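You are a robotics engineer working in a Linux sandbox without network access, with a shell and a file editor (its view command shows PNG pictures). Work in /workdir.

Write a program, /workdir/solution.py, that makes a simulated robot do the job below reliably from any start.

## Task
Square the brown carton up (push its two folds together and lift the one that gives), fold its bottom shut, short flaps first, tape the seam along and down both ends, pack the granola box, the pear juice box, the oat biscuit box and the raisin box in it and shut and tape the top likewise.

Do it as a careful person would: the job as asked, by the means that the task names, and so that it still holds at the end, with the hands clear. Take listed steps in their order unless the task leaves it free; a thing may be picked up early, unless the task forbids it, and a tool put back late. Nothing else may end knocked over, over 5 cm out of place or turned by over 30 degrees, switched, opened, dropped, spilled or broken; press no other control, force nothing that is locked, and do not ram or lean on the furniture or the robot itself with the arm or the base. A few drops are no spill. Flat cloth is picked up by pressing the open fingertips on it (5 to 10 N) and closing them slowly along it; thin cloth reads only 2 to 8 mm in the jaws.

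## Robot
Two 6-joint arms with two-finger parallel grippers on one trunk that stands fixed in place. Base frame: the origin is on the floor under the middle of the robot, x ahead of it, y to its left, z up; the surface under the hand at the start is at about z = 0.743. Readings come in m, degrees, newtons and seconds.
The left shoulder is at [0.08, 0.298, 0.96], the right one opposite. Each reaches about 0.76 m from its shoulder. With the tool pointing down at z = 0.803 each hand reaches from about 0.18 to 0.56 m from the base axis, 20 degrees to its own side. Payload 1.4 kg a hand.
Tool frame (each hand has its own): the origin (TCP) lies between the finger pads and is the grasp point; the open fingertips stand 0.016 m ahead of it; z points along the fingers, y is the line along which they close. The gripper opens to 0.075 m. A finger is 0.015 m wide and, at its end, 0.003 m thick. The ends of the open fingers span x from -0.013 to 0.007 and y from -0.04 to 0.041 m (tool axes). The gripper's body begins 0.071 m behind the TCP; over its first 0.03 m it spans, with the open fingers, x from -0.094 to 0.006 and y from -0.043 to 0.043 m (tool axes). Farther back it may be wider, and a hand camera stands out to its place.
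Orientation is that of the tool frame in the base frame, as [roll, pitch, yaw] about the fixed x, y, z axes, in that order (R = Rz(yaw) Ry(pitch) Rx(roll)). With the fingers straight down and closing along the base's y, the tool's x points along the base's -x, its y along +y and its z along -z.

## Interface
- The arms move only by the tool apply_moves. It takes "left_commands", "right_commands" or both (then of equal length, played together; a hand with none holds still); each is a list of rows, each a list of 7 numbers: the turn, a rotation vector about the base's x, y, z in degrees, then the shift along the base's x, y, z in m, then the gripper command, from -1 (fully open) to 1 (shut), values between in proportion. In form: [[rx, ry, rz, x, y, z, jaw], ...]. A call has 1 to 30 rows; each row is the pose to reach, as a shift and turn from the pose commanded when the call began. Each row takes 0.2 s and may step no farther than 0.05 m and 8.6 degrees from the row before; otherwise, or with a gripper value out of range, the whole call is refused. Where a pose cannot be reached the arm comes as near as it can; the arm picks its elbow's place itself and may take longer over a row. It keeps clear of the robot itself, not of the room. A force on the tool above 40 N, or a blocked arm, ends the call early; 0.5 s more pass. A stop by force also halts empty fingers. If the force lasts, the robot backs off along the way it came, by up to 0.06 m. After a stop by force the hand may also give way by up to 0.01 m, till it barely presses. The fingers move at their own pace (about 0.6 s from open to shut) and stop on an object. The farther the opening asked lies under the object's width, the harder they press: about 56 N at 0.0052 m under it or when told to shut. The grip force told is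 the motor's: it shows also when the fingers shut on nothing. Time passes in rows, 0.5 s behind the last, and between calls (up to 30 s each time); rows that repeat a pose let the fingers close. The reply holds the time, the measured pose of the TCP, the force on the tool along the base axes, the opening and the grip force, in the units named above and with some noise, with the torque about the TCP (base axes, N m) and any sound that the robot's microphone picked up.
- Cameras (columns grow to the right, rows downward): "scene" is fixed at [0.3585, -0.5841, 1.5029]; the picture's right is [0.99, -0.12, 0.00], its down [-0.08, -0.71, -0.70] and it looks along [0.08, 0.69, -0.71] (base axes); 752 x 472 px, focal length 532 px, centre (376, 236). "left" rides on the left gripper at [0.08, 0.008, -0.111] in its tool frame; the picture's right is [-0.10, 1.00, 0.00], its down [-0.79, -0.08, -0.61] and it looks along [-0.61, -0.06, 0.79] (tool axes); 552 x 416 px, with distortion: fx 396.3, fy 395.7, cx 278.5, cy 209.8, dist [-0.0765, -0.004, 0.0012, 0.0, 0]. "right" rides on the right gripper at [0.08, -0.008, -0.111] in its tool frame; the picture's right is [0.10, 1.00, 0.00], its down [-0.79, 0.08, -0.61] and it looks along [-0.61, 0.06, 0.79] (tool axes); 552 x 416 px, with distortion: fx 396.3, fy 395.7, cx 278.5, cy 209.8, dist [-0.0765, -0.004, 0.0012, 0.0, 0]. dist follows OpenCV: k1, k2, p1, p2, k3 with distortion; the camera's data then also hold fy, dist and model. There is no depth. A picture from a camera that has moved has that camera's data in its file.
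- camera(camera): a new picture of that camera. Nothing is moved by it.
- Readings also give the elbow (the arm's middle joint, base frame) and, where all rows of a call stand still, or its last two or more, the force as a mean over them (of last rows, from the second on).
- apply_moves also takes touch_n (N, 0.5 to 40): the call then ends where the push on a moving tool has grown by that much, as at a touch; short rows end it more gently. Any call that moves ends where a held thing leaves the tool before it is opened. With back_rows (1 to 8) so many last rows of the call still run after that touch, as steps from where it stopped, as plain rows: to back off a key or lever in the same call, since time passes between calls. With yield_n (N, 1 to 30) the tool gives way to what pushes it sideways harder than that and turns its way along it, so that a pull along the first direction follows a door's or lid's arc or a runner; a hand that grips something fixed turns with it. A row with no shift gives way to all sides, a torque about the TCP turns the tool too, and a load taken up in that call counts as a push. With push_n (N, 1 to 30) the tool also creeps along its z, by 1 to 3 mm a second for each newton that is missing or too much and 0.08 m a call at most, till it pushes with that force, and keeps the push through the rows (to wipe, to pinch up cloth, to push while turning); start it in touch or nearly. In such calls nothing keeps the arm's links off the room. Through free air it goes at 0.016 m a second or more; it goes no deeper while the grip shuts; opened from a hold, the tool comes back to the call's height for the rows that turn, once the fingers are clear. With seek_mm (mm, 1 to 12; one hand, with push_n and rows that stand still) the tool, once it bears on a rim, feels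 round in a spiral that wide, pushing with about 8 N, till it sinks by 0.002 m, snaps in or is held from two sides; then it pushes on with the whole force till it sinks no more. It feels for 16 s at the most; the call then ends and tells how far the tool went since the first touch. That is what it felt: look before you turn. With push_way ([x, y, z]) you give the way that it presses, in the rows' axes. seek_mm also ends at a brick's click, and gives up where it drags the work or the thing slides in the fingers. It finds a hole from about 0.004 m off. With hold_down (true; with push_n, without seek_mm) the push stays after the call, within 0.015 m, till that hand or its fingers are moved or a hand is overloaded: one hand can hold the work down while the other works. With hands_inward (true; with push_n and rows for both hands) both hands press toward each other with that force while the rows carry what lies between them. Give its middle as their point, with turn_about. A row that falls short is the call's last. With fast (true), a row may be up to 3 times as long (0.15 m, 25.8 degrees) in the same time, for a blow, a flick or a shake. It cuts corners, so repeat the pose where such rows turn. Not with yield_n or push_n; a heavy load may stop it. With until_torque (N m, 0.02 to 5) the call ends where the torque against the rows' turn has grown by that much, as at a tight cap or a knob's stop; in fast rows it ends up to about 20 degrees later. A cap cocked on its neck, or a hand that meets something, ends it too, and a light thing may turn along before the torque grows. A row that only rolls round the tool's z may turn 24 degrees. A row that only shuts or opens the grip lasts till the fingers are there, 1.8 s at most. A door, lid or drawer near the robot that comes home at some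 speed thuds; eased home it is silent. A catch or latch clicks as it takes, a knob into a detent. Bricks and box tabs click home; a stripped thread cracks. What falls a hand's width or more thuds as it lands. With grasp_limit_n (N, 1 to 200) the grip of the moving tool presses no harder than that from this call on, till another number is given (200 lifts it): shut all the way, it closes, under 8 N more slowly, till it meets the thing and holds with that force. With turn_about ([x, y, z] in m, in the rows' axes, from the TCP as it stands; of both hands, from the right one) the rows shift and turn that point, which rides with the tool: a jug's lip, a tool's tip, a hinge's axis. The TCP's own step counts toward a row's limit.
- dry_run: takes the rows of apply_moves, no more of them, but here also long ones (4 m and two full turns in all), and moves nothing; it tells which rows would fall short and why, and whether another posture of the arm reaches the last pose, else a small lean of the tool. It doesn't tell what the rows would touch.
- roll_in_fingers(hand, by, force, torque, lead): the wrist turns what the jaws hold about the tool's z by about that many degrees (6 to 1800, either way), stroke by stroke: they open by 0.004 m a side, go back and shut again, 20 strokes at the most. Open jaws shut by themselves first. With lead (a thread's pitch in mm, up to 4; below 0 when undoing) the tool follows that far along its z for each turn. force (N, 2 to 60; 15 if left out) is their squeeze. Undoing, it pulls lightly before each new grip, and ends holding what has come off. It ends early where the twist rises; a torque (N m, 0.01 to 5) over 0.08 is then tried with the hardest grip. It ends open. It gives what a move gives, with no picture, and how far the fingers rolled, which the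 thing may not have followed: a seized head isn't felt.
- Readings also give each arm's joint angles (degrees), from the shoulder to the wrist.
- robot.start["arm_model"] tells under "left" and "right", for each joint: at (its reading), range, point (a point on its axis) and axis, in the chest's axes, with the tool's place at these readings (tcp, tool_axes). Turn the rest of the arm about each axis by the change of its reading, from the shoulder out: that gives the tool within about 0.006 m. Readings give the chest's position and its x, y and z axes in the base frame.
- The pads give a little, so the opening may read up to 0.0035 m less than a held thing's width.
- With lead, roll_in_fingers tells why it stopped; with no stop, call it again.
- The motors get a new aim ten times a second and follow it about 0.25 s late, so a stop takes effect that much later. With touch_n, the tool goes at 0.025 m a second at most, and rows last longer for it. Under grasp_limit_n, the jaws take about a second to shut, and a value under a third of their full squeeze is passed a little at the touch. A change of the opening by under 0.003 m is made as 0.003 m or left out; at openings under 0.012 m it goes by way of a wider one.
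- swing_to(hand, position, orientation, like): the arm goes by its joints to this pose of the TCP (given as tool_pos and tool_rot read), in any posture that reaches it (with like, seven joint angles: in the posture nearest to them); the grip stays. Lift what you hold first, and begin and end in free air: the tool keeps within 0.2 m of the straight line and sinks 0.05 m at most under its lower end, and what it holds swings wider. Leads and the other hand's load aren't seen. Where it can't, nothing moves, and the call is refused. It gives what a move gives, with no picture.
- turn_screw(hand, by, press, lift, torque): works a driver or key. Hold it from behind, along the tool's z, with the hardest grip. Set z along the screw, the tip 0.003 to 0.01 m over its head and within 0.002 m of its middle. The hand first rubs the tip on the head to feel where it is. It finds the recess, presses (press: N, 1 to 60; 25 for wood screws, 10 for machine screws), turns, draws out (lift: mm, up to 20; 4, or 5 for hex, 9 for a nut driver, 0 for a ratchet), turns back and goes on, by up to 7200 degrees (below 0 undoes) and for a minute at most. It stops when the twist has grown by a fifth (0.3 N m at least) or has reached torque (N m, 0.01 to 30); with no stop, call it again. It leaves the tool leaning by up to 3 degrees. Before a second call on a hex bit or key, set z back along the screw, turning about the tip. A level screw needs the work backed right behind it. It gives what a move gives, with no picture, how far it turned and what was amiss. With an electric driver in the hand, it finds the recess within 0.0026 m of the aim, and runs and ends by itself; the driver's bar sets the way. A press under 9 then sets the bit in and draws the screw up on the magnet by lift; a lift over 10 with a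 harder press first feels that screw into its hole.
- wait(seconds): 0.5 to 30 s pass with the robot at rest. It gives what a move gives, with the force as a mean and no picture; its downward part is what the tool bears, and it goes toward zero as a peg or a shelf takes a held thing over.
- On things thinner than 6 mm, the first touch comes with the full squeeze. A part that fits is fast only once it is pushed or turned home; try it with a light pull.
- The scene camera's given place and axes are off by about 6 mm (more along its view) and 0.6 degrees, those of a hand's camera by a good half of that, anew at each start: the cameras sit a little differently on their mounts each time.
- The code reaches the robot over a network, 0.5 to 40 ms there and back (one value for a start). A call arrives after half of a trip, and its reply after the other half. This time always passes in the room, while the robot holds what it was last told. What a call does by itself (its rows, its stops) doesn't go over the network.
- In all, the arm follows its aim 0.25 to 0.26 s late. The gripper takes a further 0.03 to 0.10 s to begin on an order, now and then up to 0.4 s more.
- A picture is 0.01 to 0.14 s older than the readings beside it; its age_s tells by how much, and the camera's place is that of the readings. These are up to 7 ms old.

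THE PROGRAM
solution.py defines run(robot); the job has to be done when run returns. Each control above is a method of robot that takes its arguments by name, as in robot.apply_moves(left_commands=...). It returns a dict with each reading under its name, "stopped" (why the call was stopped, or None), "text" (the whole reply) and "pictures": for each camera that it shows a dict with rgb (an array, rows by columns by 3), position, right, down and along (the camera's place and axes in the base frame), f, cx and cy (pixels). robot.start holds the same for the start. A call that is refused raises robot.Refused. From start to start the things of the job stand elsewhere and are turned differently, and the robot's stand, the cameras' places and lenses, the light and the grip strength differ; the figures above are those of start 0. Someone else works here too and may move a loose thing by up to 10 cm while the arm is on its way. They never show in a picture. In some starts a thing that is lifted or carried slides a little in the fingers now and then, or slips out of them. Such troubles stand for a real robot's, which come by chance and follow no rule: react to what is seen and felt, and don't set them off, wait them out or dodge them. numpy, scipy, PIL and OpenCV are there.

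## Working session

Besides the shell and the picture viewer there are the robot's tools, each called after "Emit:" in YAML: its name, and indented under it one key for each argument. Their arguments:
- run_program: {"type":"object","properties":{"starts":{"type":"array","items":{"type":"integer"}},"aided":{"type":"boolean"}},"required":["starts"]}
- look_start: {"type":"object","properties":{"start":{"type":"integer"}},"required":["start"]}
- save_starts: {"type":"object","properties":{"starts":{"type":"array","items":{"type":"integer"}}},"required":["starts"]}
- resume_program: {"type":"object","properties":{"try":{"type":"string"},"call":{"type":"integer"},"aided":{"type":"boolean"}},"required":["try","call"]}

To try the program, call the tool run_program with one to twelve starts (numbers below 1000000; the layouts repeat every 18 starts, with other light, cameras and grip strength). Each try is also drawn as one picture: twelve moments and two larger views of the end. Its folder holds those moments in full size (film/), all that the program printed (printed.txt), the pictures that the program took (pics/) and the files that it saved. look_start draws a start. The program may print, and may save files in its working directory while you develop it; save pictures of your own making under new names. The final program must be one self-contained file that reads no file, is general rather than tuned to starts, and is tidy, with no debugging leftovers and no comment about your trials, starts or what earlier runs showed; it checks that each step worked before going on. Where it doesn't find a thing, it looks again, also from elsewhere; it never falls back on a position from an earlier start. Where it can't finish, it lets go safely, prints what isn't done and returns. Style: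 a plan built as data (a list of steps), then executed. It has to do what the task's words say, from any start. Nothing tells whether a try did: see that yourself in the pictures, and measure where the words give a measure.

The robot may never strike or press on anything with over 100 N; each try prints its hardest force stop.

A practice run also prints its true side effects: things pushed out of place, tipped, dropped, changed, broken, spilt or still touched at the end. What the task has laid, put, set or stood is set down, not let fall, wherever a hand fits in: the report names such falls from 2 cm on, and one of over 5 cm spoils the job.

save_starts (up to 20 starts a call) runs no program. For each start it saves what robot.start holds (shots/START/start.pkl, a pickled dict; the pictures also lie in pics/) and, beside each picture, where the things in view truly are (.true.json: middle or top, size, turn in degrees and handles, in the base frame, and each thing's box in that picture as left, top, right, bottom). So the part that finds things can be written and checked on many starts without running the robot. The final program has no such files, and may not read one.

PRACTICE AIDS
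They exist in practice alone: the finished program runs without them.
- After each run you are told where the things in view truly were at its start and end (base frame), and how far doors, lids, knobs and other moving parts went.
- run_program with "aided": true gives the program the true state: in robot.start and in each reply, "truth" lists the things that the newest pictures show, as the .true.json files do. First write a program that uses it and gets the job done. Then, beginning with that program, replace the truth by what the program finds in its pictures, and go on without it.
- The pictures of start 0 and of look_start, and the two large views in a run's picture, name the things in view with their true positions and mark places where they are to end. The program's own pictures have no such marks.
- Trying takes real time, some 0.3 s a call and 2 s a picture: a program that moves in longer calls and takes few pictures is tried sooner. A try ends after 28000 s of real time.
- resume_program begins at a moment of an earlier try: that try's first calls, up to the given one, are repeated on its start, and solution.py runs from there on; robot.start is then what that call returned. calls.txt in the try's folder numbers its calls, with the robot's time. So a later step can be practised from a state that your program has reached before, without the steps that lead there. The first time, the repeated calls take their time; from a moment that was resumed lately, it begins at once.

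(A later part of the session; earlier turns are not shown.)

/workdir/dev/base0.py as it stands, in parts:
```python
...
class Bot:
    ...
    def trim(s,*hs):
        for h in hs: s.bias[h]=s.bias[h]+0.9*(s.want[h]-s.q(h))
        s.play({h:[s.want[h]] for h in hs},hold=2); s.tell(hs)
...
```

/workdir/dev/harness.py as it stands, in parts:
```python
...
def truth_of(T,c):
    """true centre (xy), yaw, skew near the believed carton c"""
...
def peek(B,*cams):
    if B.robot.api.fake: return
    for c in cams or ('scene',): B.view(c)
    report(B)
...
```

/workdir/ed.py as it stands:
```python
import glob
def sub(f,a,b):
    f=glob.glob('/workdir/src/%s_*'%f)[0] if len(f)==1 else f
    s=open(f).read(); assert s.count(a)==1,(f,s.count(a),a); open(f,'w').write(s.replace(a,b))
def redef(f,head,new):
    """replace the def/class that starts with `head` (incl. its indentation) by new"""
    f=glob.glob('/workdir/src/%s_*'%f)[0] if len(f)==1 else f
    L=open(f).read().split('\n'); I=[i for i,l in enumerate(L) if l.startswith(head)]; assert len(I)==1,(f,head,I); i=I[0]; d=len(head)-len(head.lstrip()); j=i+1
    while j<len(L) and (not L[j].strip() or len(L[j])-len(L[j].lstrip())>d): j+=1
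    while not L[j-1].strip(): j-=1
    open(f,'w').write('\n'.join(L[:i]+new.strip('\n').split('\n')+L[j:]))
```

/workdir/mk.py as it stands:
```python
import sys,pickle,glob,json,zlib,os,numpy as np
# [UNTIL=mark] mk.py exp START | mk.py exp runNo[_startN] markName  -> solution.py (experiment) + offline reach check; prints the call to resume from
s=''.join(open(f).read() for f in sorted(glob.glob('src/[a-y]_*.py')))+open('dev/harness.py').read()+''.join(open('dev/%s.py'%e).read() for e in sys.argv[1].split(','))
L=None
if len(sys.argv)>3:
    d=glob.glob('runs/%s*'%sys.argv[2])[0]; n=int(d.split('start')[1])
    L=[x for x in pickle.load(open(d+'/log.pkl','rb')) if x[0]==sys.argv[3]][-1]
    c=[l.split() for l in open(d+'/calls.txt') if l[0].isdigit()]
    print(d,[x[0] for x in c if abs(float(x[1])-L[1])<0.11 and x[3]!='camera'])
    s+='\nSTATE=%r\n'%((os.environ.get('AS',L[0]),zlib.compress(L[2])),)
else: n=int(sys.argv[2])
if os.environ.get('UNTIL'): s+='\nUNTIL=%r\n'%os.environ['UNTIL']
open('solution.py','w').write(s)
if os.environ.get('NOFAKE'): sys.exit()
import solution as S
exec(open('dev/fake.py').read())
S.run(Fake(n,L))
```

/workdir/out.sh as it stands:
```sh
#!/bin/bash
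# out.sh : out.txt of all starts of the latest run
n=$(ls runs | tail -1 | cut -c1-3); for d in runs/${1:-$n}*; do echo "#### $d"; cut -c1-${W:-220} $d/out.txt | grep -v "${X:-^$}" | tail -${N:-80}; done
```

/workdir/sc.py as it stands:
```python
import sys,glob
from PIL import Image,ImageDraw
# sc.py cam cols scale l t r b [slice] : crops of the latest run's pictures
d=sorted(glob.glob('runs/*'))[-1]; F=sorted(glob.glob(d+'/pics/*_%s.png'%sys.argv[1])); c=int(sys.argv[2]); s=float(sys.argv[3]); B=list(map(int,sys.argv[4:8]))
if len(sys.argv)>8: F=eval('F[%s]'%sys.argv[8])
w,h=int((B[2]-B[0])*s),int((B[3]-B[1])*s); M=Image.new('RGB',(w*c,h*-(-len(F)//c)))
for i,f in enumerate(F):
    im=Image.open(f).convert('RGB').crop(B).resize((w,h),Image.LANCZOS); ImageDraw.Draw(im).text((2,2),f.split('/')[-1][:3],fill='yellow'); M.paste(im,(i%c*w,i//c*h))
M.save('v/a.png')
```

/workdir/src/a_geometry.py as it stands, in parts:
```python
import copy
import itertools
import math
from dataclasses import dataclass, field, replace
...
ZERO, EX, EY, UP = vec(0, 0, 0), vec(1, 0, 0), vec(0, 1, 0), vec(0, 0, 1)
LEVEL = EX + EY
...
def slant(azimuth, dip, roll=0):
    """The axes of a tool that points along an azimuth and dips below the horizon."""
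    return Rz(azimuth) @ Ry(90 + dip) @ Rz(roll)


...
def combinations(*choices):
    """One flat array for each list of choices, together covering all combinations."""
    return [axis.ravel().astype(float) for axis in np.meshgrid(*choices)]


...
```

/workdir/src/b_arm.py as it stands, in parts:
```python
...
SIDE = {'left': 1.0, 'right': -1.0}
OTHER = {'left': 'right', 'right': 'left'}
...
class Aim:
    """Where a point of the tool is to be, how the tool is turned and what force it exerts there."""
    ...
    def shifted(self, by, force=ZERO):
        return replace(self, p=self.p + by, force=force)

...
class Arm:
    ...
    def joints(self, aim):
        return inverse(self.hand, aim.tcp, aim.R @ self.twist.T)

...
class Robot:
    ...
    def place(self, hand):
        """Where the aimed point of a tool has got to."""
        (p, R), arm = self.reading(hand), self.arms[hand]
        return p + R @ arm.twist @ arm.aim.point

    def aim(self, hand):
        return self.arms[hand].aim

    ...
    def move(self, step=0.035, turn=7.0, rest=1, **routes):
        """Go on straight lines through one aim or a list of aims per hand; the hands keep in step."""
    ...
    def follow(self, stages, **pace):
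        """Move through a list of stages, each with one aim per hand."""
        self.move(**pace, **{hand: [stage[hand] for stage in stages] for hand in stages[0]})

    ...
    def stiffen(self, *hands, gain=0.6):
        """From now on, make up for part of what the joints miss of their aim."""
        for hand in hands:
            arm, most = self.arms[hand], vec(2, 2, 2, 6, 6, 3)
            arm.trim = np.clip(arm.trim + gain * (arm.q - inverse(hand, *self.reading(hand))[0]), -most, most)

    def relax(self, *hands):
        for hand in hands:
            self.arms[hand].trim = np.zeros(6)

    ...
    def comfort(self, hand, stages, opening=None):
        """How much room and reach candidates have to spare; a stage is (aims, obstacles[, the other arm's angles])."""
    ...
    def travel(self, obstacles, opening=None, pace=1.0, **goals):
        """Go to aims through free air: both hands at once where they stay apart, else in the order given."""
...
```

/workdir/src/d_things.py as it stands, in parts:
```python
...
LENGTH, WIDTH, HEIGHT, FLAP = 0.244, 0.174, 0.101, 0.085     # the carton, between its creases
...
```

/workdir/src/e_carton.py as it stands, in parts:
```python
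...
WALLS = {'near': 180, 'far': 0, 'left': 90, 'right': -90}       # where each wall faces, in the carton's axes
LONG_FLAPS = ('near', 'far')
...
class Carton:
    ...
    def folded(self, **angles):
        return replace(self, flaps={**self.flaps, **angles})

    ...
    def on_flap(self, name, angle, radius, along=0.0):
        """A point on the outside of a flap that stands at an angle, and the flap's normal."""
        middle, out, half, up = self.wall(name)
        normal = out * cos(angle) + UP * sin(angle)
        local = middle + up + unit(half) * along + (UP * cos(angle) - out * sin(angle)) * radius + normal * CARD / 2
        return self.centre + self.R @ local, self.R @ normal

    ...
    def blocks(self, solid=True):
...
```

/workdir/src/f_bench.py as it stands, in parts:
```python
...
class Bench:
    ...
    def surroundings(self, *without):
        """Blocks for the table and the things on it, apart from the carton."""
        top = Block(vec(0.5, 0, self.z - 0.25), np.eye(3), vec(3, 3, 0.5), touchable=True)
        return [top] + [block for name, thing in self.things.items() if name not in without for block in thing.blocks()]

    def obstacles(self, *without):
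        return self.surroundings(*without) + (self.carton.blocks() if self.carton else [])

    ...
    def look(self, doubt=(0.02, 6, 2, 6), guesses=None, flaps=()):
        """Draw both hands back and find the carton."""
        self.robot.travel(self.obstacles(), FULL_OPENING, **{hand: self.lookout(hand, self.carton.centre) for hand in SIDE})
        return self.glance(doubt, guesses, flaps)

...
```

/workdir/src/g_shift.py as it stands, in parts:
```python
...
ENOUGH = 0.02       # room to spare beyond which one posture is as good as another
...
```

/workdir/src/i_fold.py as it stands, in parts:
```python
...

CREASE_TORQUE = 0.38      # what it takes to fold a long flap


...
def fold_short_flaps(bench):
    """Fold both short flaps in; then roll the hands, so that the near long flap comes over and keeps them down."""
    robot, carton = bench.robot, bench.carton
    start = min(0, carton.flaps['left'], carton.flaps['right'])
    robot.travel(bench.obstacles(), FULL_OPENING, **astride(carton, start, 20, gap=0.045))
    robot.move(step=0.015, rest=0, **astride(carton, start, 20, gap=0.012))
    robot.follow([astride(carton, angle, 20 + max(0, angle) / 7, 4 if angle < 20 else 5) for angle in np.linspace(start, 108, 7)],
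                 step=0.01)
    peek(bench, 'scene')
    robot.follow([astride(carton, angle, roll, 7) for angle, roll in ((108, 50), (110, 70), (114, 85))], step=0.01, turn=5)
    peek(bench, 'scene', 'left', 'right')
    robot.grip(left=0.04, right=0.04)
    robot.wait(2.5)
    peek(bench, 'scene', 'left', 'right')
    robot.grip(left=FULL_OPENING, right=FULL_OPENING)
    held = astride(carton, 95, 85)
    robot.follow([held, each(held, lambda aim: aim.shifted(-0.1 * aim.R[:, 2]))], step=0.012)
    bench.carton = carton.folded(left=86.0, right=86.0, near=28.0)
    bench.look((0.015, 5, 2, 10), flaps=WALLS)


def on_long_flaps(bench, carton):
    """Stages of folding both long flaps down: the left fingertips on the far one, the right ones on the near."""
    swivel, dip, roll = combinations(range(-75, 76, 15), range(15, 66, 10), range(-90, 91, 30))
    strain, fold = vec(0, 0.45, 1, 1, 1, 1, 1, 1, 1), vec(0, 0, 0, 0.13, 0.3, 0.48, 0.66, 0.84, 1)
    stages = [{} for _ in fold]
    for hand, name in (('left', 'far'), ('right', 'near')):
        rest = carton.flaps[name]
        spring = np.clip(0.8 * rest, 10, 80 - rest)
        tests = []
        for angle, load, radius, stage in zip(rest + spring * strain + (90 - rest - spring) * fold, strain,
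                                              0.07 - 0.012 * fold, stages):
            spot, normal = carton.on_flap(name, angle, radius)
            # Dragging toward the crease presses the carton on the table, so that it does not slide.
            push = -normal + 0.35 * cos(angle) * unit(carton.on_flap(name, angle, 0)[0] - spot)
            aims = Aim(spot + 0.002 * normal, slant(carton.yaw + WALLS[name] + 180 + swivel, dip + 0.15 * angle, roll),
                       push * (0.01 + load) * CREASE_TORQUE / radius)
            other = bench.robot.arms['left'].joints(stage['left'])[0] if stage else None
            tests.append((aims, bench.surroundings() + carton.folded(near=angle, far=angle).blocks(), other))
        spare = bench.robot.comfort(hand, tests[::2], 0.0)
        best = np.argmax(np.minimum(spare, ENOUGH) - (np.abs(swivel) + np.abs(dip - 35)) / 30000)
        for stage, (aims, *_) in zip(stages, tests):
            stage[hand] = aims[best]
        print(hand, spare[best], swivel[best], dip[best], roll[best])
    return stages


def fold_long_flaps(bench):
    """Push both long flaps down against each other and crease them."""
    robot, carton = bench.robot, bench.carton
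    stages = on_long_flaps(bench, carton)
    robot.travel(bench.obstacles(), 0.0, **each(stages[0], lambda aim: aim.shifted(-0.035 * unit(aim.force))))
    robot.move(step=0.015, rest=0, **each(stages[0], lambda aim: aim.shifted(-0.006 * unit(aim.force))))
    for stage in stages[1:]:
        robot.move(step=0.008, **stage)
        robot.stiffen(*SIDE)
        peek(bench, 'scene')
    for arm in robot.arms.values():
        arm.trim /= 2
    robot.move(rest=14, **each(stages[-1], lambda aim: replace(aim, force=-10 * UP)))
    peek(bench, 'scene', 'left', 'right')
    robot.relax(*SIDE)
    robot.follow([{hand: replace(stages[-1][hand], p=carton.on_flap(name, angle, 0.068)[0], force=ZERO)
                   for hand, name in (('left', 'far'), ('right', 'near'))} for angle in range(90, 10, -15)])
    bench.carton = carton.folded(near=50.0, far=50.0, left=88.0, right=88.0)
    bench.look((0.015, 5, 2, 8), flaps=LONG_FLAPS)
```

Emit:
resume_program:
  try: "049_start14"
  call: 80
  aided: true

```text
start 14: the program ran to its end; ended at 169 s after 27 calls; force stops 0; side effects: none; picture: runs/050_start14/film.png
truly, at the start (base frame, m): brown carton middle [0.406, -0.132, 0.732], turned -104.0 degrees; granola box middle [0.365, 0.134, 0.749], turned 25.0 degrees; brown carton inside top [0.362, -0.121, 0.819], turned -104.0 degrees; pear juice box middle [0.308, 0.313, 0.749], turned 147.0 degrees; oat biscuit box middle [0.606, 0.206, 0.746], turned 83.0 degrees; raisin box middle [0.521, 0.278, 0.743], turned 93.0 degrees; brown carton left bottom flap middle [0.327, -0.076, 0.739], turned to 0.0 degrees (shut 90.0, open 0.0); brown carton front bottom flap middle [0.315, -0.109, 0.732], turned to 0.0 degrees (shut 90.0, open 0.0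); brown carton left wall middle [0.414, -0.098, 0.739], turned to 2.0 degrees (shut 90.0, open 0.0); brown carton back bottom flap middle [0.272, -0.274, 0.742], turned to 0.0 degrees (shut 90.0, open 0.0); brown carton right bottom flap middle [0.267, -0.309, 0.735], turned to -0.0 degrees (shut 90.0, open 0.0); brown carton back wall middle [0.363, -0.297, 0.742], turned to 178.0 degrees (shut 90.0, open 0.0); brown carton left top flap middle [0.502, -0.121, 0.739], turned to 0.0 degrees (shut 90.0, open 0.0); brown carton front top flap middle [0.497, -0.156, 0.732], turned to 0.0 degrees (shut 90.0, open 0.0); brown carton right wall middle [0.355, -0.331, 0.735], turned to 2.0 degrees (shut 90.0, open 0.0); brown carton back top flap middle [0.454, -0.32, 0.742], turned to 0.0 degrees (shut 90.0, open 0.0)
truly, at the end (base frame, m): brown carton middle [0.313, -0.284, 0.867], turned -39.0 degrees; granola box middle [0.365, 0.134, 0.749], turned 25.0 degrees; brown carton inside top [0.368, -0.217, 0.912], turned -39.0 degrees; pear juice box middle [0.308, 0.313, 0.749], turned 147.0 degrees; oat biscuit box middle [0.606, 0.206, 0.746], turned 83.0 degrees; raisin box middle [0.521, 0.278, 0.743], turned 93.0 degrees; brown carton front bottom flap middle [0.33, -0.262, 0.951], turned to 39.8 degrees (shut 90.0, open 0.0); brown carton left bottom flap middle [0.307, -0.168, 0.916], turned to 87.5 degrees (shut 90.0, open 0.0); brown carton back bottom flap middle [0.424, -0.152, 0.961], turned to 2.2 degrees (shut 90.0, open 0.0); brown carton left wall middle [0.275, -0.14, 0.867], turned to 88.9 degrees (shut 90.0, open 0.0); brown carton right bottom flap middle [0.43, -0.267, 0.918], turned to 85.2 degrees (shut 90.0, open 0.0); brown carton back wall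 middle [0.425, -0.151, 0.867], turned to 91.1 degrees (shut 90.0, open 0.0); brown carton right wall middle [0.463, -0.294, 0.867], turned to 88.9 degrees (shut 90.0, open 0.0); brown carton left top flap middle [0.275, -0.14, 0.777], turned to 0.0 degrees (shut 90.0, open 0.0); brown carton front top flap middle [0.314, -0.283, 0.773], turned to 1.5 degrees (shut 90.0, open 0.0); brown carton back top flap middle [0.425, -0.151, 0.773], turned to 0.1 degrees (shut 90.0, open 0.0)
truly, parts that move: brown carton left bottom flap turns from 90 (shut) to 0 (open) degrees: 0 at the start, 0 to 108.1 on the way, 87.5 at the end; brown carton front bottom flap turns from 90 (shut) to 0 (open) degrees: 0 at the start, 0 to 82 on the way, 39.8 at the end; brown carton left wall turns from 90 (shut) to 0 (open) degrees: 2 at the start, 2 to 90.3 on the way, 88.9 at the end; brown carton back bottom flap turns from 90 (shut) to 0 (open) degrees: 0 at the start, 0 to 15.7 on the way, 2.2 at the end; brown carton right bottom flap turns from 90 (shut) to 0 (open) degrees: -0 at the start, -0 to 100.3 on the way, 85.2 at the end; brown carton back wall turns from 90 (shut) to 0 (open) degrees: 178 at the start, 89.7 to 178 on the way, 91.1 at the end; brown carton left top flap turns from 90 (shut) to 0 (open) degrees: 0 at the start, 0 to 0 on the way, 0 at the end; brown carton front top flap turns from 90 (shut) to 0 (open) degrees: 0 at the start, -3.3 to 13.4 on the way, 1.5 at the end
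```

```bash
cd /workdir && W=200 ./out.sh; python3 sc.py scene 4 1.0 150 130 520 430 0:8
```

```text
#### runs/050_start14
left 0.019809340143237222 45.0 15.0 0.0
right 0.02556839296641203 0.0 35.0 -60.0
   peek#1 t=151 [ 0.449 -0.148] yaw 43 skew 0 n25 f0 l82 r86  | err [-6. -3.  1.] -1 wall 90.3 bb=5 fb=26 lb=84 rb=85
   peek#2 t=152 [ 0.449 -0.148] yaw 43 skew 0 n25 f0 l82 r86  | err [-11.  -6.   1.] -1 wall 90.3 bb=11 bt=4 fb=31 ft=-3 lb=85 rb=86
   peek#3 t=154 [ 0.449 -0.148] yaw 43 skew 0 n25 f0 l82 r86  | err [-4.  1.  1.] -1 wall 90.0 bb=12 fb=54 ft=3 lb=88 rb=88
   peek#4 t=155 [ 0.449 -0.148] yaw 43 skew 0 n25 f0 l82 r86  | err [-2.  3.  1.] -1 wall 89.9 bb=13 fb=63 ft=6 lb=88 rb=88
   peek#5 t=156 [ 0.449 -0.148] yaw 43 skew 0 n25 f0 l82 r86  | err [ 7. 13.  2.] -1 wall 89.4 bb=16 fb=82 ft=13 lb=89 rb=89
   peek#6 t=157 [ 0.449 -0.148] yaw 43 skew 0 n25 f0 l82 r86  | err [56. 63.  1.] -10 wall 89.1 bb=3 fb=63 lb=89 rb=88
   peek#7 t=158 [ 0.449 -0.148] yaw 43 skew 0 n25 f0 l82 r86  | err [56. 63.  1.] -10 wall 89.1 bb=3 fb=65 lb=89 rb=88
   peek#8 t=160 [ 0.449 -0.148] yaw 43 skew 0 n25 f0 l82 r86  | err [61. 69.  1.] -10 wall 89.1 bb=3 fb=71 lb=89 rb=88
   peek#11 t=163 [ 0.449 -0.148] yaw 43 skew 0 n25 f0 l82 r86  | err [72. 77.  1.] -13 wall 89.0 bb=3 fb=80 ft=3 lb=89 rb=89
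   see#14 t=169 [ 0.368 -0.217] yaw 51 skew -2 n40 f3 l86 r87 sup 0.58/163 | err [-1.  0.  1.] -0 wall 88.9 bb=2 fb=40 lb=88 rb=85
== mark longs 169.0 cpu 3
== mark end 169.0 cpu 3
```

View /workdir/v/a.png

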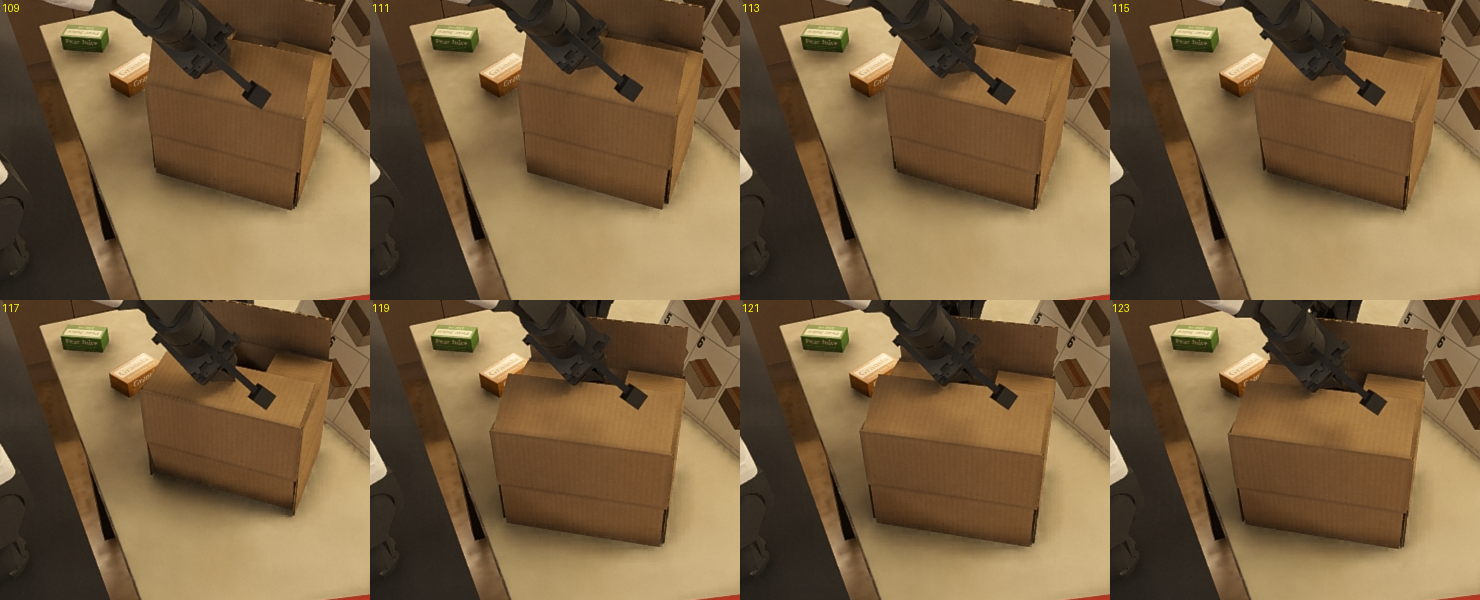

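```bash
cd /workdir && cat >> dev/harness.py <<'EOF'
def tips(B):
    c=B.carton; o=truth_of(B.robot.api.now,c); p0=o.get('p',c.centre); r=B.robot
    print('      ',' | '.join('%s at %s miss %s trim %s'%(h[0],(((r.place(h)-p0)@c.R-UP*HEIGHT/2)*1000).round(),((r.place(h)-r.aim(h).p)@c.R*1000).round(),r.arms[h].trim.round(1)) for h in SIDE))
EOF
python3 - <<'EOF'
from ed import *
sub('i',"""        peek(bench, 'scene')
    for arm""","""        peek(bench, 'scene', 'left'); tips(bench)
    for arm""")
EOF
UNTIL=longs python3 mk.py h1 049_start14 turn
```

```text
runs/049_start14 ['80']
kinematics ok, cpu 0
```

Emit:
resume_program:
  try: "049_start14"
  call: 80
  aided: true

```text
start 14: the program ran to its end; ended at 169 s after 35 calls; force stops 0; side effects: none; picture: runs/051_start14/film.png
truly, at the start (base frame, m): brown carton middle [0.406, -0.132, 0.732], turned -104.0 degrees; granola box middle [0.365, 0.134, 0.749], turned 25.0 degrees; brown carton inside top [0.362, -0.121, 0.819], turned -104.0 degrees; pear juice box middle [0.308, 0.313, 0.749], turned 147.0 degrees; oat biscuit box middle [0.606, 0.206, 0.746], turned 83.0 degrees; raisin box middle [0.521, 0.278, 0.743], turned 93.0 degrees; brown carton left bottom flap middle [0.327, -0.076, 0.739], turned to 0.0 degrees (shut 90.0, open 0.0); brown carton front bottom flap middle [0.315, -0.109, 0.732], turned to 0.0 degrees (shut 90.0, open 0.0); brown carton left wall middle [0.414, -0.098, 0.739], turned to 2.0 degrees (shut 90.0, open 0.0); brown carton back bottom flap middle [0.272, -0.274, 0.742], turned to 0.0 degrees (shut 90.0, open 0.0); brown carton right bottom flap middle [0.267, -0.309, 0.735], turned to -0.0 degrees (shut 90.0, open 0.0); brown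 carton back wall middle [0.363, -0.297, 0.742], turned to 178.0 degrees (shut 90.0, open 0.0); brown carton left top flap middle [0.502, -0.121, 0.739], turned to 0.0 degrees (shut 90.0, open 0.0); brown carton front top flap middle [0.497, -0.156, 0.732], turned to 0.0 degrees (shut 90.0, open 0.0); brown carton right wall middle [0.355, -0.331, 0.735], turned to 2.0 degrees (shut 90.0, open 0.0); brown carton back top flap middle [0.454, -0.32, 0.742], turned to 0.0 degrees (shut 90.0, open 0.0)
truly, at the end (base frame, m): brown carton middle [0.308, -0.281, 0.867], turned -42.0 degrees; granola box middle [0.365, 0.134, 0.749], turned 25.0 degrees; brown carton inside top [0.366, -0.216, 0.912], turned -42.0 degrees; pear juice box middle [0.308, 0.313, 0.749], turned 147.0 degrees; oat biscuit box middle [0.606, 0.206, 0.746], turned 83.0 degrees; raisin box middle [0.521, 0.278, 0.743], turned 93.0 degrees; brown carton front bottom flap middle [0.326, -0.26, 0.951], turned to 40.0 degrees (shut 90.0, open 0.0); brown carton left bottom flap middle [0.309, -0.167, 0.915], turned to 88.6 degrees (shut 90.0, open 0.0); brown carton back bottom flap middle [0.428, -0.157, 0.961], turned to 2.1 degrees (shut 90.0, open 0.0); brown carton left wall middle [0.278, -0.136, 0.867], turned to 87.9 degrees (shut 90.0, open 0.0); brown carton right bottom flap middle [0.428, -0.27, 0.918], turned to 84.0 degrees (shut 90.0, open 0.0); brown carton back wall middle [0.429, -0.156, 0.867], turned to 92.1 degrees (shut 90.0, open 0.0); brown carton right wall middle [0.459, -0.3, 0.867], turned to 87.9 degrees (shut 90.0, open 0.0); brown carton front top flap middle [0.309, -0.28, 0.773], turned to 1.5 degrees (shut 90.0, open 0.0); brown carton left top flap middle [0.278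, -0.136, 0.777], turned to 0.0 degrees (shut 90.0, open 0.0); brown carton back top flap middle [0.429, -0.156, 0.773], turned to 0.3 degrees (shut 90.0, open 0.0)
truly, parts that move: brown carton left bottom flap turns from 90 (shut) to 0 (open) degrees: 0 at the start, 0 to 89.4 on the way, 88.6 at the end; brown carton front bottom flap turns from 90 (shut) to 0 (open) degrees: 0 at the start, 0 to 81.7 on the way, 40 at the end; brown carton left wall turns from 90 (shut) to 0 (open) degrees: 2 at the start, 2 to 90.3 on the way, 87.9 at the end; brown carton back bottom flap turns from 90 (shut) to 0 (open) degrees: 0 at the start, 0 to 15.1 on the way, 2.1 at the end; brown carton right bottom flap turns from 90 (shut) to 0 (open) degrees: -0 at the start, -0 to 89 on the way, 84 at the end; brown carton back wall turns from 90 (shut) to 0 (open) degrees: 178 at the start, 89.7 to 178 on the way, 92.1 at the end; brown carton left top flap turns from 90 (shut) to 0 (open) degrees: 0 at the start, 0 to 0 on the way, 0 at the end; brown carton front top flap turns from 90 (shut) to 0 (open) degrees: 0 at the start, -3.1 to 14.2 on the way, 1.5 at the end
```

```bash
cd /workdir && W=200 ./out.sh; python3 sc.py left 4 0.7 0 0 552 416 0:8
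```

```text
#### runs/051_start14
left 0.019809340143237222 45.0 15.0 0.0
right 0.02556839296641203 0.0 35.0 -60.0
   peek#2 t=151 [ 0.449 -0.148] yaw 43 skew 0 n25 f0 l82 r86  | err [-5. -3.  1.] -1 wall 90.3 bb=5 fb=26 lb=84 rb=85
       l at [81.  5. 60.] miss [  1.   4. -11.] trim [-0.2 -0.2 -0.7  0.  -0.1  0.1] | r at [-62.   1.  54.] miss [-6.  0. -7.] trim [ 0.5 -0.1 -0.2 -0.9  0.5  0.2]
   peek#4 t=152 [ 0.449 -0.148] yaw 43 skew 0 n25 f0 l82 r86  | err [-10.  -7.   1.] -1 wall 90.3 bb=11 fb=30 ft=-3 lb=84 rb=86
       l at [73.  5. 59.] miss [  7.   3. -12.] trim [-0.6 -0.6 -1.3  0.   0.   0. ] | r at [-58.   1.  52.] miss [-7. -0. -1.] trim [ 0.7  0.3 -0.2 -1.9  0.3  0.1]
   peek#6 t=153 [ 0.449 -0.148] yaw 43 skew 0 n25 f0 l82 r86  | err [-3.  0.  1.] -1 wall 90.1 bb=12 fb=54 ft=3 rb=88
       l at [73.  4. 53.] miss [  9.   1. -13.] trim [-1.  -1.1 -1.4 -0.4  0.6 -0.3] | r at [-42.   2.  38.] miss [-4. -0. -9.] trim [ 0.6 -0.1 -0.2 -2.5 -0.5 -0.1]
   peek#8 t=155 [ 0.449 -0.148] yaw 43 skew 0 n25 f0 l82 r86  | err [-1.  3.  1.] -1 wall 89.6 bb=14 fb=66 ft=6 rb=88
       l at [70.  2. 53.] miss [16. -1. -5.] trim [-1.6 -1.2 -1.4 -0.9  2.  -0.4] | r at [-37.   3.  30.] miss [-6.  0. -9.] trim [ 0.6 -0.3 -0.4 -3.3 -0.9 -0.4]
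   peek#10 t=156 [ 0.449 -0.148] yaw 43 skew 0 n25 f0 l82 r86  | err [ 9. 15.  2.] -1 wall 88.4 bb=15 fb=82 ft=14 rb=89
       l at [70.  2. 46.] miss [12. -4. -1.] trim [-1.9 -1.1 -1.4 -0.6  3.4 -0.7] | r at [-20.   6.  20.] miss [ -8.   1. -10.] trim [ 0.6 -0.6 -0.5 -4.3 -1.6 -0.8]
   peek#12 t=157 [ 0.449 -0.148] yaw 43 skew 0 n25 f0 l82 r86  | err [56. 64.  1.] -10 wall 88.2 bb=3 fb=59 ft=2 lb=89 rb=87
       l at [83. 24. 11.] miss [-35.  15. -22.] trim [-0.1 -1.5 -2.  -2.4  3.1 -0.5] | r at [58. 13. 15.] miss [ 1.  4. -6.] trim [ 0.3 -1.  -0.7 -4.  -1.5 -1. ]
   peek#14 t=159 [ 0.449 -0.148] yaw 43 skew 0 n25 f0 l82 r86  | err [57. 65.  1.] -10 wall 88.1 bb=3 fb=60 ft=3 lb=89 rb=87
       l at [99. 22.  3.] miss [-17.  12. -15.] trim [ 0.6 -1.7 -2.  -3.6  2.6  0. ] | r at [60. 14. 10.] miss [ 2.  5. -2.] trim [ 0.1 -1.2 -0.9 -3.8 -0.9 -0.9]
   peek#16 t=160 [ 0.449 -0.148] yaw 43 skew 0 n25 f0 l82 r86  | err [60. 70.  1.] -10 wall 87.9 bb=3 fb=66 ft=4 lb=89 rb=88
       l at [119.  14.  -5.] miss [ -2.   4. -10.] trim [ 0.7 -2.  -2.  -4.   3.   0.1] | r at [62. 14.  1.] miss [-0.  4. -4.] trim [ 0.  -1.2 -1.4 -3.4 -0.4 -0.5]
   peek#19 t=163 [ 0.449 -0.148] yaw 43 skew 0 n25 f0 l82 r86  | err [75. 80.  1.] -9 wall 87.8 bb=3 fb=77 ft=3 lb=89 rb=88
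   see#22 t=169 [ 0.368 -0.218] yaw 48 skew -2 n41 f2 l88 r86 sup 0.60/155 | err [-1.  0.  1.] -0 wall 87.9 bb=2 fb=40 lb=89 rb=84
== mark longs 169.2 cpu 3
== mark end 169.2 cpu 3
```

View /workdir/v/a.png

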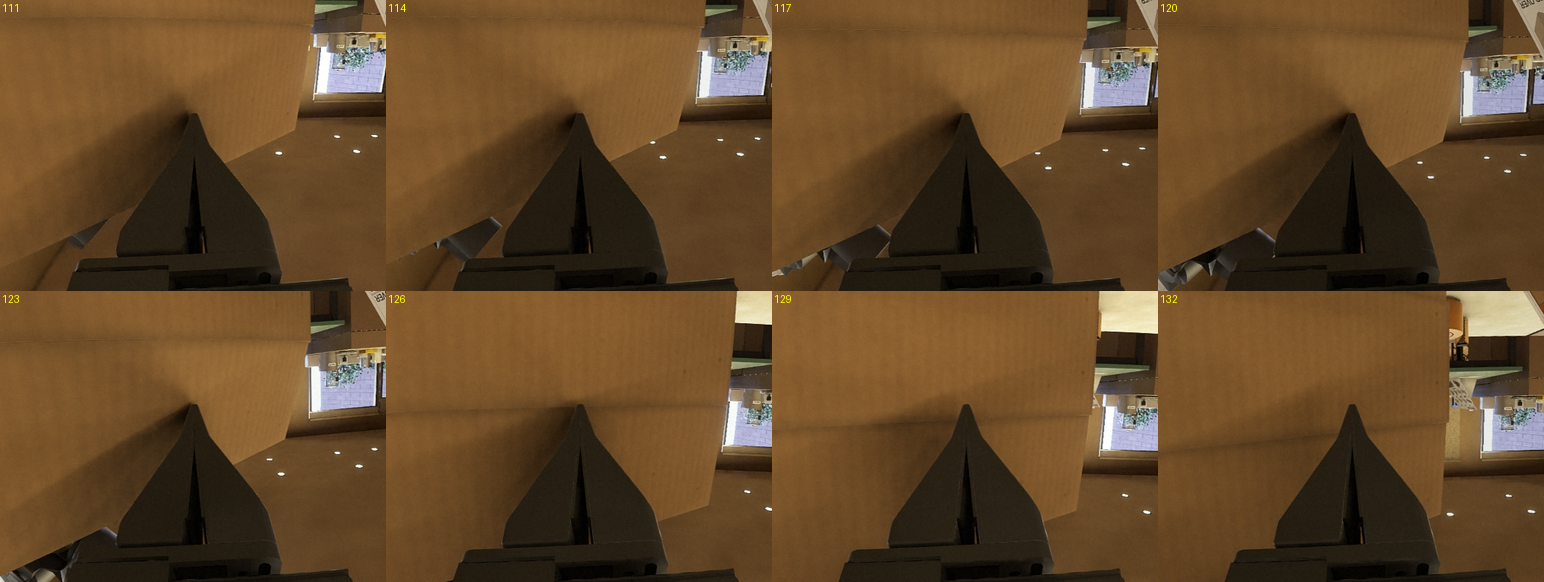

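```bash
cd /workdir && cat > /tmp/e.py <<'EOF'
from ed import *
redef('i','def on_long_flaps','''
def on_long_flap(carton, hand, posture, angle, radius, force=0.0, gap=0.0):
    """The left fingertips on the far flap, or the right ones on the near flap."""
    name, (swivel, dip, roll) = LONG_FLAP_OF[hand], posture
    spot, normal = carton.on_flap(name, angle, radius)
    return Aim(spot + (0.002 + gap) * normal, slant(carton.yaw + WALLS[name] + 180 + swivel, dip + 0.15 * angle, roll),
               -force * normal)


def long_flap_postures(bench, carton):
    """For each hand, the way to hold it that has the most room over the whole fold."""
    choices = np.array(combinations(range(-75, 76, 15), range(15, 66, 10), range(-90, 91, 30)))
    angles, postures, others = (0, 25, 50, 70, 90), {}, [None] * 5
    for hand in SIDE:
        aims = [on_long_flap(carton, hand, choices, angle, 0.07) for angle in angles]
        around = [bench.surroundings() + carton.folded(near=angle, far=angle).blocks() for angle in angles]
        spare = bench.robot.comfort(hand, list(zip(aims, around, others)), 0.0)
        best = np.argmax(np.minimum(spare, ENOUGH) - (np.abs(choices[0]) + np.abs(choices[1] - 35)) / 30000)
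        postures[hand], others = choices[:, best], [bench.robot.arms[hand].joints(aim[best])[0] for aim in aims]
        print(hand, spare[best], choices[:, best])
    return postures


def fold_against(bench, hand, posture, brace):
    """Fold a long flap down while the other hand, at the aim `brace`, takes up the push."""
    robot, carton = bench.robot, bench.carton
    rest = carton.flaps[LONG_FLAP_OF[hand]]
    spring = np.clip(0.8 * rest, 10, 80 - rest)
    for strain, fold in ((0.45, 0), (1, 0), (1, 0.15), (1, 0.35), (1, 0.56), (1, 0.78), (1, 1)):
        radius = 0.074 - 0.008 * fold
        aim = on_long_flap(carton, hand, posture, rest + spring * strain + (90 - rest - spring) * fold, radius,
                           strain * CREASE_TORQUE / radius)
        robot.move(step=0.008, **{hand: aim, OTHER[hand]: replace(brace, force=brace.force - aim.force * LEVEL)})
        robot.stiffen(hand)
        peek(bench, 'scene', 'left'); tips(bench)
    robot.arms[hand].trim /= 2
    return aim
''')
redef('i','def fold_long_flaps','''
def fold_long_flaps(bench):
    """Fold the far long flap and then the near one, and crease them."""
    robot, carton = bench.robot, bench.carton
    postures, near, far = long_flap_postures(bench, carton), carton.flaps['near'], carton.flaps['far']
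    left, right = (functools.partial(on_long_flap, carton, hand, postures[hand]) for hand in SIDE)
    robot.travel(bench.obstacles(), 0.0, left=left(far, 0.074, gap=0.035), right=right(near, 0.025, gap=0.035))
    robot.stiffen(*SIDE)
    robot.move(step=0.012, rest=0, left=left(far, 0.074, gap=0.006), right=right(near, 0.025, gap=0.004))
    anchor = replace(fold_against(bench, 'left', postures['left'], right(near + 8, 0.025).shifted(ZERO, -2 * UP)), force=-16 * UP)
    robot.move(step=0.015, rest=0, left=anchor, right=[right(near, 0.025, gap=0.015), right(near, 0.074, gap=0.012)])
    last = fold_against(bench, 'right', postures['right'], anchor)
    robot.move(rest=14, left=replace(anchor, force=-10 * UP), right=replace(last, force=-10 * UP))
    peek(bench, 'scene', 'left', 'right')
    robot.relax(*SIDE)
    robot.follow([{'left': left(angle, 0.068), 'right': right(angle, 0.068)} for angle in range(90, 10, -15)])
    bench.carton = carton.folded(near=50.0, far=50.0, left=88.0, right=88.0)
    bench.look((0.015, 5, 2, 8), flaps=LONG_FLAPS)
''')
sub('i','CREASE_TORQUE = 0.38      # what it takes to fold a long flap\n',"CREASE_TORQUE = 0.42      # what it takes to fold a long flap\nLONG_FLAP_OF = {'left': 'far', 'right': 'near'}\n")
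sub('a','import copy\n','import copy\nimport functools\n')
EOF
python3 /tmp/e.py && UNTIL=longs python3 mk.py h1 049_start14 turn
```

```text
runs/049_start14 ['80']
kinematics ok, cpu 0
```

Emit:
resume_program:
  try: "049_start14"
  call: 80
  aided: true

```text
start 14: the program ran to its end; ended at 171 s after 45 calls; force stops 1, the hardest at 42 N; side effects: bp carton back is still touched; bp carton front bottom is still touched; picture: runs/052_start14/film.png
truly, at the start (base frame, m): brown carton middle [0.406, -0.132, 0.732], turned -104.0 degrees; granola box middle [0.365, 0.134, 0.749], turned 25.0 degrees; brown carton inside top [0.362, -0.121, 0.819], turned -104.0 degrees; pear juice box middle [0.308, 0.313, 0.749], turned 147.0 degrees; oat biscuit box middle [0.606, 0.206, 0.746], turned 83.0 degrees; raisin box middle [0.521, 0.278, 0.743], turned 93.0 degrees; brown carton left bottom flap middle [0.327, -0.076, 0.739], turned to 0.0 degrees (shut 90.0, open 0.0); brown carton front bottom flap middle [0.315, -0.109, 0.732], turned to 0.0 degrees (shut 90.0, open 0.0); brown carton left wall middle [0.414, -0.098, 0.739], turned to 2.0 degrees (shut 90.0, open 0.0); brown carton back bottom flap middle [0.272, -0.274, 0.742], turned to 0.0 degrees (shut 90.0, open 0.0); brown carton right bottom flap middle [0.267, -0.309, 0.735], turned to -0.0 degrees (shut 90.0, open 0.0); brown carton back wall middle [0.363, -0.297, 0.742], turned to 178.0 degrees (shut 90.0, open 0.0); brown carton left top flap middle [0.502, -0.121, 0.739], turned to 0.0 degrees (shut 90.0, open 0.0); brown carton front top flap middle [0.497, -0.156, 0.732], turned to 0.0 degrees (shut 90.0, open 0.0); brown carton right wall middle [0.355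, -0.331, 0.735], turned to 2.0 degrees (shut 90.0, open 0.0); brown carton back top flap middle [0.454, -0.32, 0.742], turned to 0.0 degrees (shut 90.0, open 0.0)
truly, at the end (base frame, m): brown carton middle [0.348, -0.239, 0.867], turned -48.0 degrees; granola box middle [0.365, 0.134, 0.749], turned 25.0 degrees; pear juice box middle [0.308, 0.313, 0.749], turned 147.0 degrees; brown carton back bottom flap middle [0.469, -0.128, 0.959], turned to 12.9 degrees (shut 90.0, open 0.0); brown carton back wall middle [0.476, -0.121, 0.866], turned to 89.0 degrees (shut 90.0, open 0.0); brown carton left bottom flap middle [0.36, -0.121, 0.918], turned to 84.2 degrees (shut 90.0, open 0.0); brown carton front bottom flap middle [0.367, -0.223, 0.953], turned to 34.3 degrees (shut 90.0, open 0.0); brown carton right bottom flap middle [0.464, -0.24, 0.916], turned to 87.3 degrees (shut 90.0, open 0.0); brown carton back top flap middle [0.48, -0.117, 0.773], turned to -8.9 degrees (shut 90.0, open 0.0); brown carton right wall middle [0.493, -0.271, 0.867], turned to 91.0 degrees (shut 90.0, open 0.0); brown carton right top flap middle [0.493, -0.272, 0.777], turned to -0.0 degrees (shut 90.0, open 0.0); brown carton front top flap middle [0.347, -0.24, 0.773], turned to -1.6 degrees (shut 90.0, open 0.0); leaflet middle [0.734, -0.142, 0.863], turned -84.0 degrees; red tape gun middle [0.545, -0.501, 0.76], turned -18.0 degrees
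truly, parts that move: brown carton left bottom flap turns from 90 (shut) to 0 (open) degrees: 0 at the start, 0 to 85.2 on the way, 84.2 at the end; brown carton front bottom flap turns from 90 (shut) to 0 (open) degrees: 0 at the start, 0 to 37.8 on the way, 34.3 at the end; brown carton left wall turns from 90 (shut) to 0 (open) degrees: 2 at the start, 2 to 90.3 on the way, 90.3 at the end; brown carton back bottom flap turns from 90 (shut) to 0 (open) degrees: 0 at the start, 0 to 29.5 on the way, 12.9 at the end; brown carton right bottom flap turns from 90 (shut) to 0 (open) degrees: -0 at the start, -0 to 87.3 on the way, 87.3 at the end; brown carton back wall turns from 90 (shut) to 0 (open) degrees: 178 at the start, 89 to 178 on the way, 89 at the end; brown carton left top flap turns from 90 (shut) to 0 (open) degrees: 0 at the start, 0 to 0 on the way, 0 at the end; brown carton front top flap turns from 90 (shut) to 0 (open) degrees: 0 at the start, -5.2 to 8.7 on the way, -1.6 at the end
```

```bash
cd /workdir && W=170 ./out.sh | cut -c1-20,60-
```

```text
#### runs/052_start1
left 0.0187995240069
right 0.019362476491
   peek#2 t=150 [ 0.6  | err [-6. -3.  1.] -1 wall 90.3 bb=6 fb=24 lb=83 rb=85
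       l at [84.  3.-0.5 -0.2 -0.2  0.2 -0.3] | r at [-83.   2.  21.] miss [-1.  1. -3.] trim [ 0.7  0.1  0.2 -0.7  0.6  0.1]
   peek#4 t=151 [ 0.6  | err [-6. -4.  0.] -1 wall 90.3 bb=13 fb=24 ft=-2 lb=83 rb=85
       l at [74.  2.-0.6 -1.1  0.4  0.4 -0.4] | r at [-83.   2.  20.] miss [-0.  1. -3.] trim [ 0.7  0.1  0.2 -0.7  0.6  0.1]
   peek#6 t=153 [ 0.6  | err [-6. -3.  1.] -1 wall 90.2 bb=20 fb=24 lb=83 rb=85
       l at [68.  3.6 -1.7  0.7  1.1 -0.6] | r at [-82.   2.  21.] miss [-0.  1. -3.] trim [ 0.7  0.1  0.2 -0.7  0.6  0.1]
   peek#8 t=154 [ 0.6  | err [-5. -1.  1.] -1 wall 89.9 bb=24 fb=23 lb=84 rb=84
       l at [63.  1.6 -1.6  0.8  2.3 -0.9] | r at [-83.   0.  21.] miss [-2. -2. -4.] trim [ 0.7  0.1  0.2 -0.7  0.6  0.1]
   peek#10 t=156 [ 086  | err [-2.  2.  1.] -1 wall 89.9 bb=26 fb=23 ft=3 lb=84 rb=84
       l at [63. -4.1 -1.4  1.8  4.3 -1.1] | r at [-84.  -5.  17.] miss [-7. -7. -7.] trim [ 0.7  0.1  0.2 -0.7  0.6  0.1]
   peek#12 t=157 [ 086  | err [-0.  3.  1.] -1 wall 89.9 bb=28 fb=23 ft=4 lb=85 rb=85
       l at [64. -7. 0.7 -1.1  3.1  6.  -1.3] | r at [-84.  -8.  17.] miss [-10. -10.  -7.] trim [ 0.7  0.1  0.2 -0.7  0.6  0.1]
   peek#14 t=159 [ 086  | err [-0.  3.  1.] -1 wall 89.9 bb=29 fb=23 ft=4 lb=85 rb=85
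       l at [ 71. -1.   1.6 -0.6  4.7  6.  -1.6] | r at [-84.  -8.  17.] miss [-10. -10.  -7.] trim [ 0.7  0.1  0.2 -0.7  0.6  0.1]
   peek#16 t=162 [ 086  | err [0. 3. 1.] -2 wall 89.9 bb=13 fb=26 ft=-3 lb=84 rb=84
       l at [82. -4.8 -0.3  2.4  3.  -0.8] | r at [-70.  -7.  40.] miss [-25. -10. -24.] trim [ 0.7  0.5 -0.6 -3.6 -2.5  0.9]
   peek#18 t=163 [ 086  | err [-10.  -7.   2.] -2 wall 89.9 bb=15 fb=30 ft=-5 lb=85 rb=85
       l at [81. -5.8 -0.3  2.4  3.  -0.8] | r at [-67.  -7.  39.] miss [-19.  -9. -17.] trim [ 0.7  0.7 -1.2 -5.7 -5.1  1.5]
   peek#20 t=164 [ 086  | err [49. 42.  3.] 0 wall 90.6 bb=13 bt=-20 fb=33 ft=9 lb=84 rb=87
       l at [88. -7.8 -0.3  2.4  3.  -0.8] | r at [52. 12. 60.] miss [19. 15. 10.] trim [ 0.2 -0.3 -0.6 -3.5 -2.7  0.7]
   peek#22 t=166 [ 086  | err [49. 42.  3.] 0 wall 90.6 bb=13 bt=-20 fb=34 ft=8 lb=85 rb=87
       l at [88. -7.8 -0.3  2.4  3.  -0.8] | r at [54. 13. 55.] miss [16. 16. 15.] trim [-0.2 -0.1  0.  -2.8  0.2  0.4]
   peek#24 t=167 [ 086  | err [48. 41.  3.] 0 wall 90.7 bb=13 bt=-19 fb=36 ft=8 lb=85 rb=87
       l at [88. -7.8 -0.3  2.4  3.  -0.8] | r at [52.  8. 48.] miss [12. 10. 19.] trim [-0.5  0.7  0.8 -2.7  1.9  0. ]
   peek#26 t=168 [ 086  | err [46. 39.  3.] 0 wall 90.7 bb=13 bt=-17 fb=38 ft=6 lb=85 rb=87
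       l at [89. -7.8 -0.3  2.4  3.  -0.8] | r at [52.  6. 43.] miss [13.  9. 25.] trim [-0.9  1.9  1.9 -2.9  3.3 -0.3]
   !! 169.2 apply_moe force on the tool passed its limit at 42 N (the readings are from after the stop); the commanded pose is now 
  File "solution.py"
    robot.move(step=ce(brace, force=brace.force - aim.force * LEVEL)})
  File "solution.py"
    self.play(paths,
  File "solution.py"
    raise Failed(f't
<run_path>.Failed: t (right hand): the force on the tool passed its limit at 42 N (the readings are from after the stop); the comma
== mark end 170.7 cp
```

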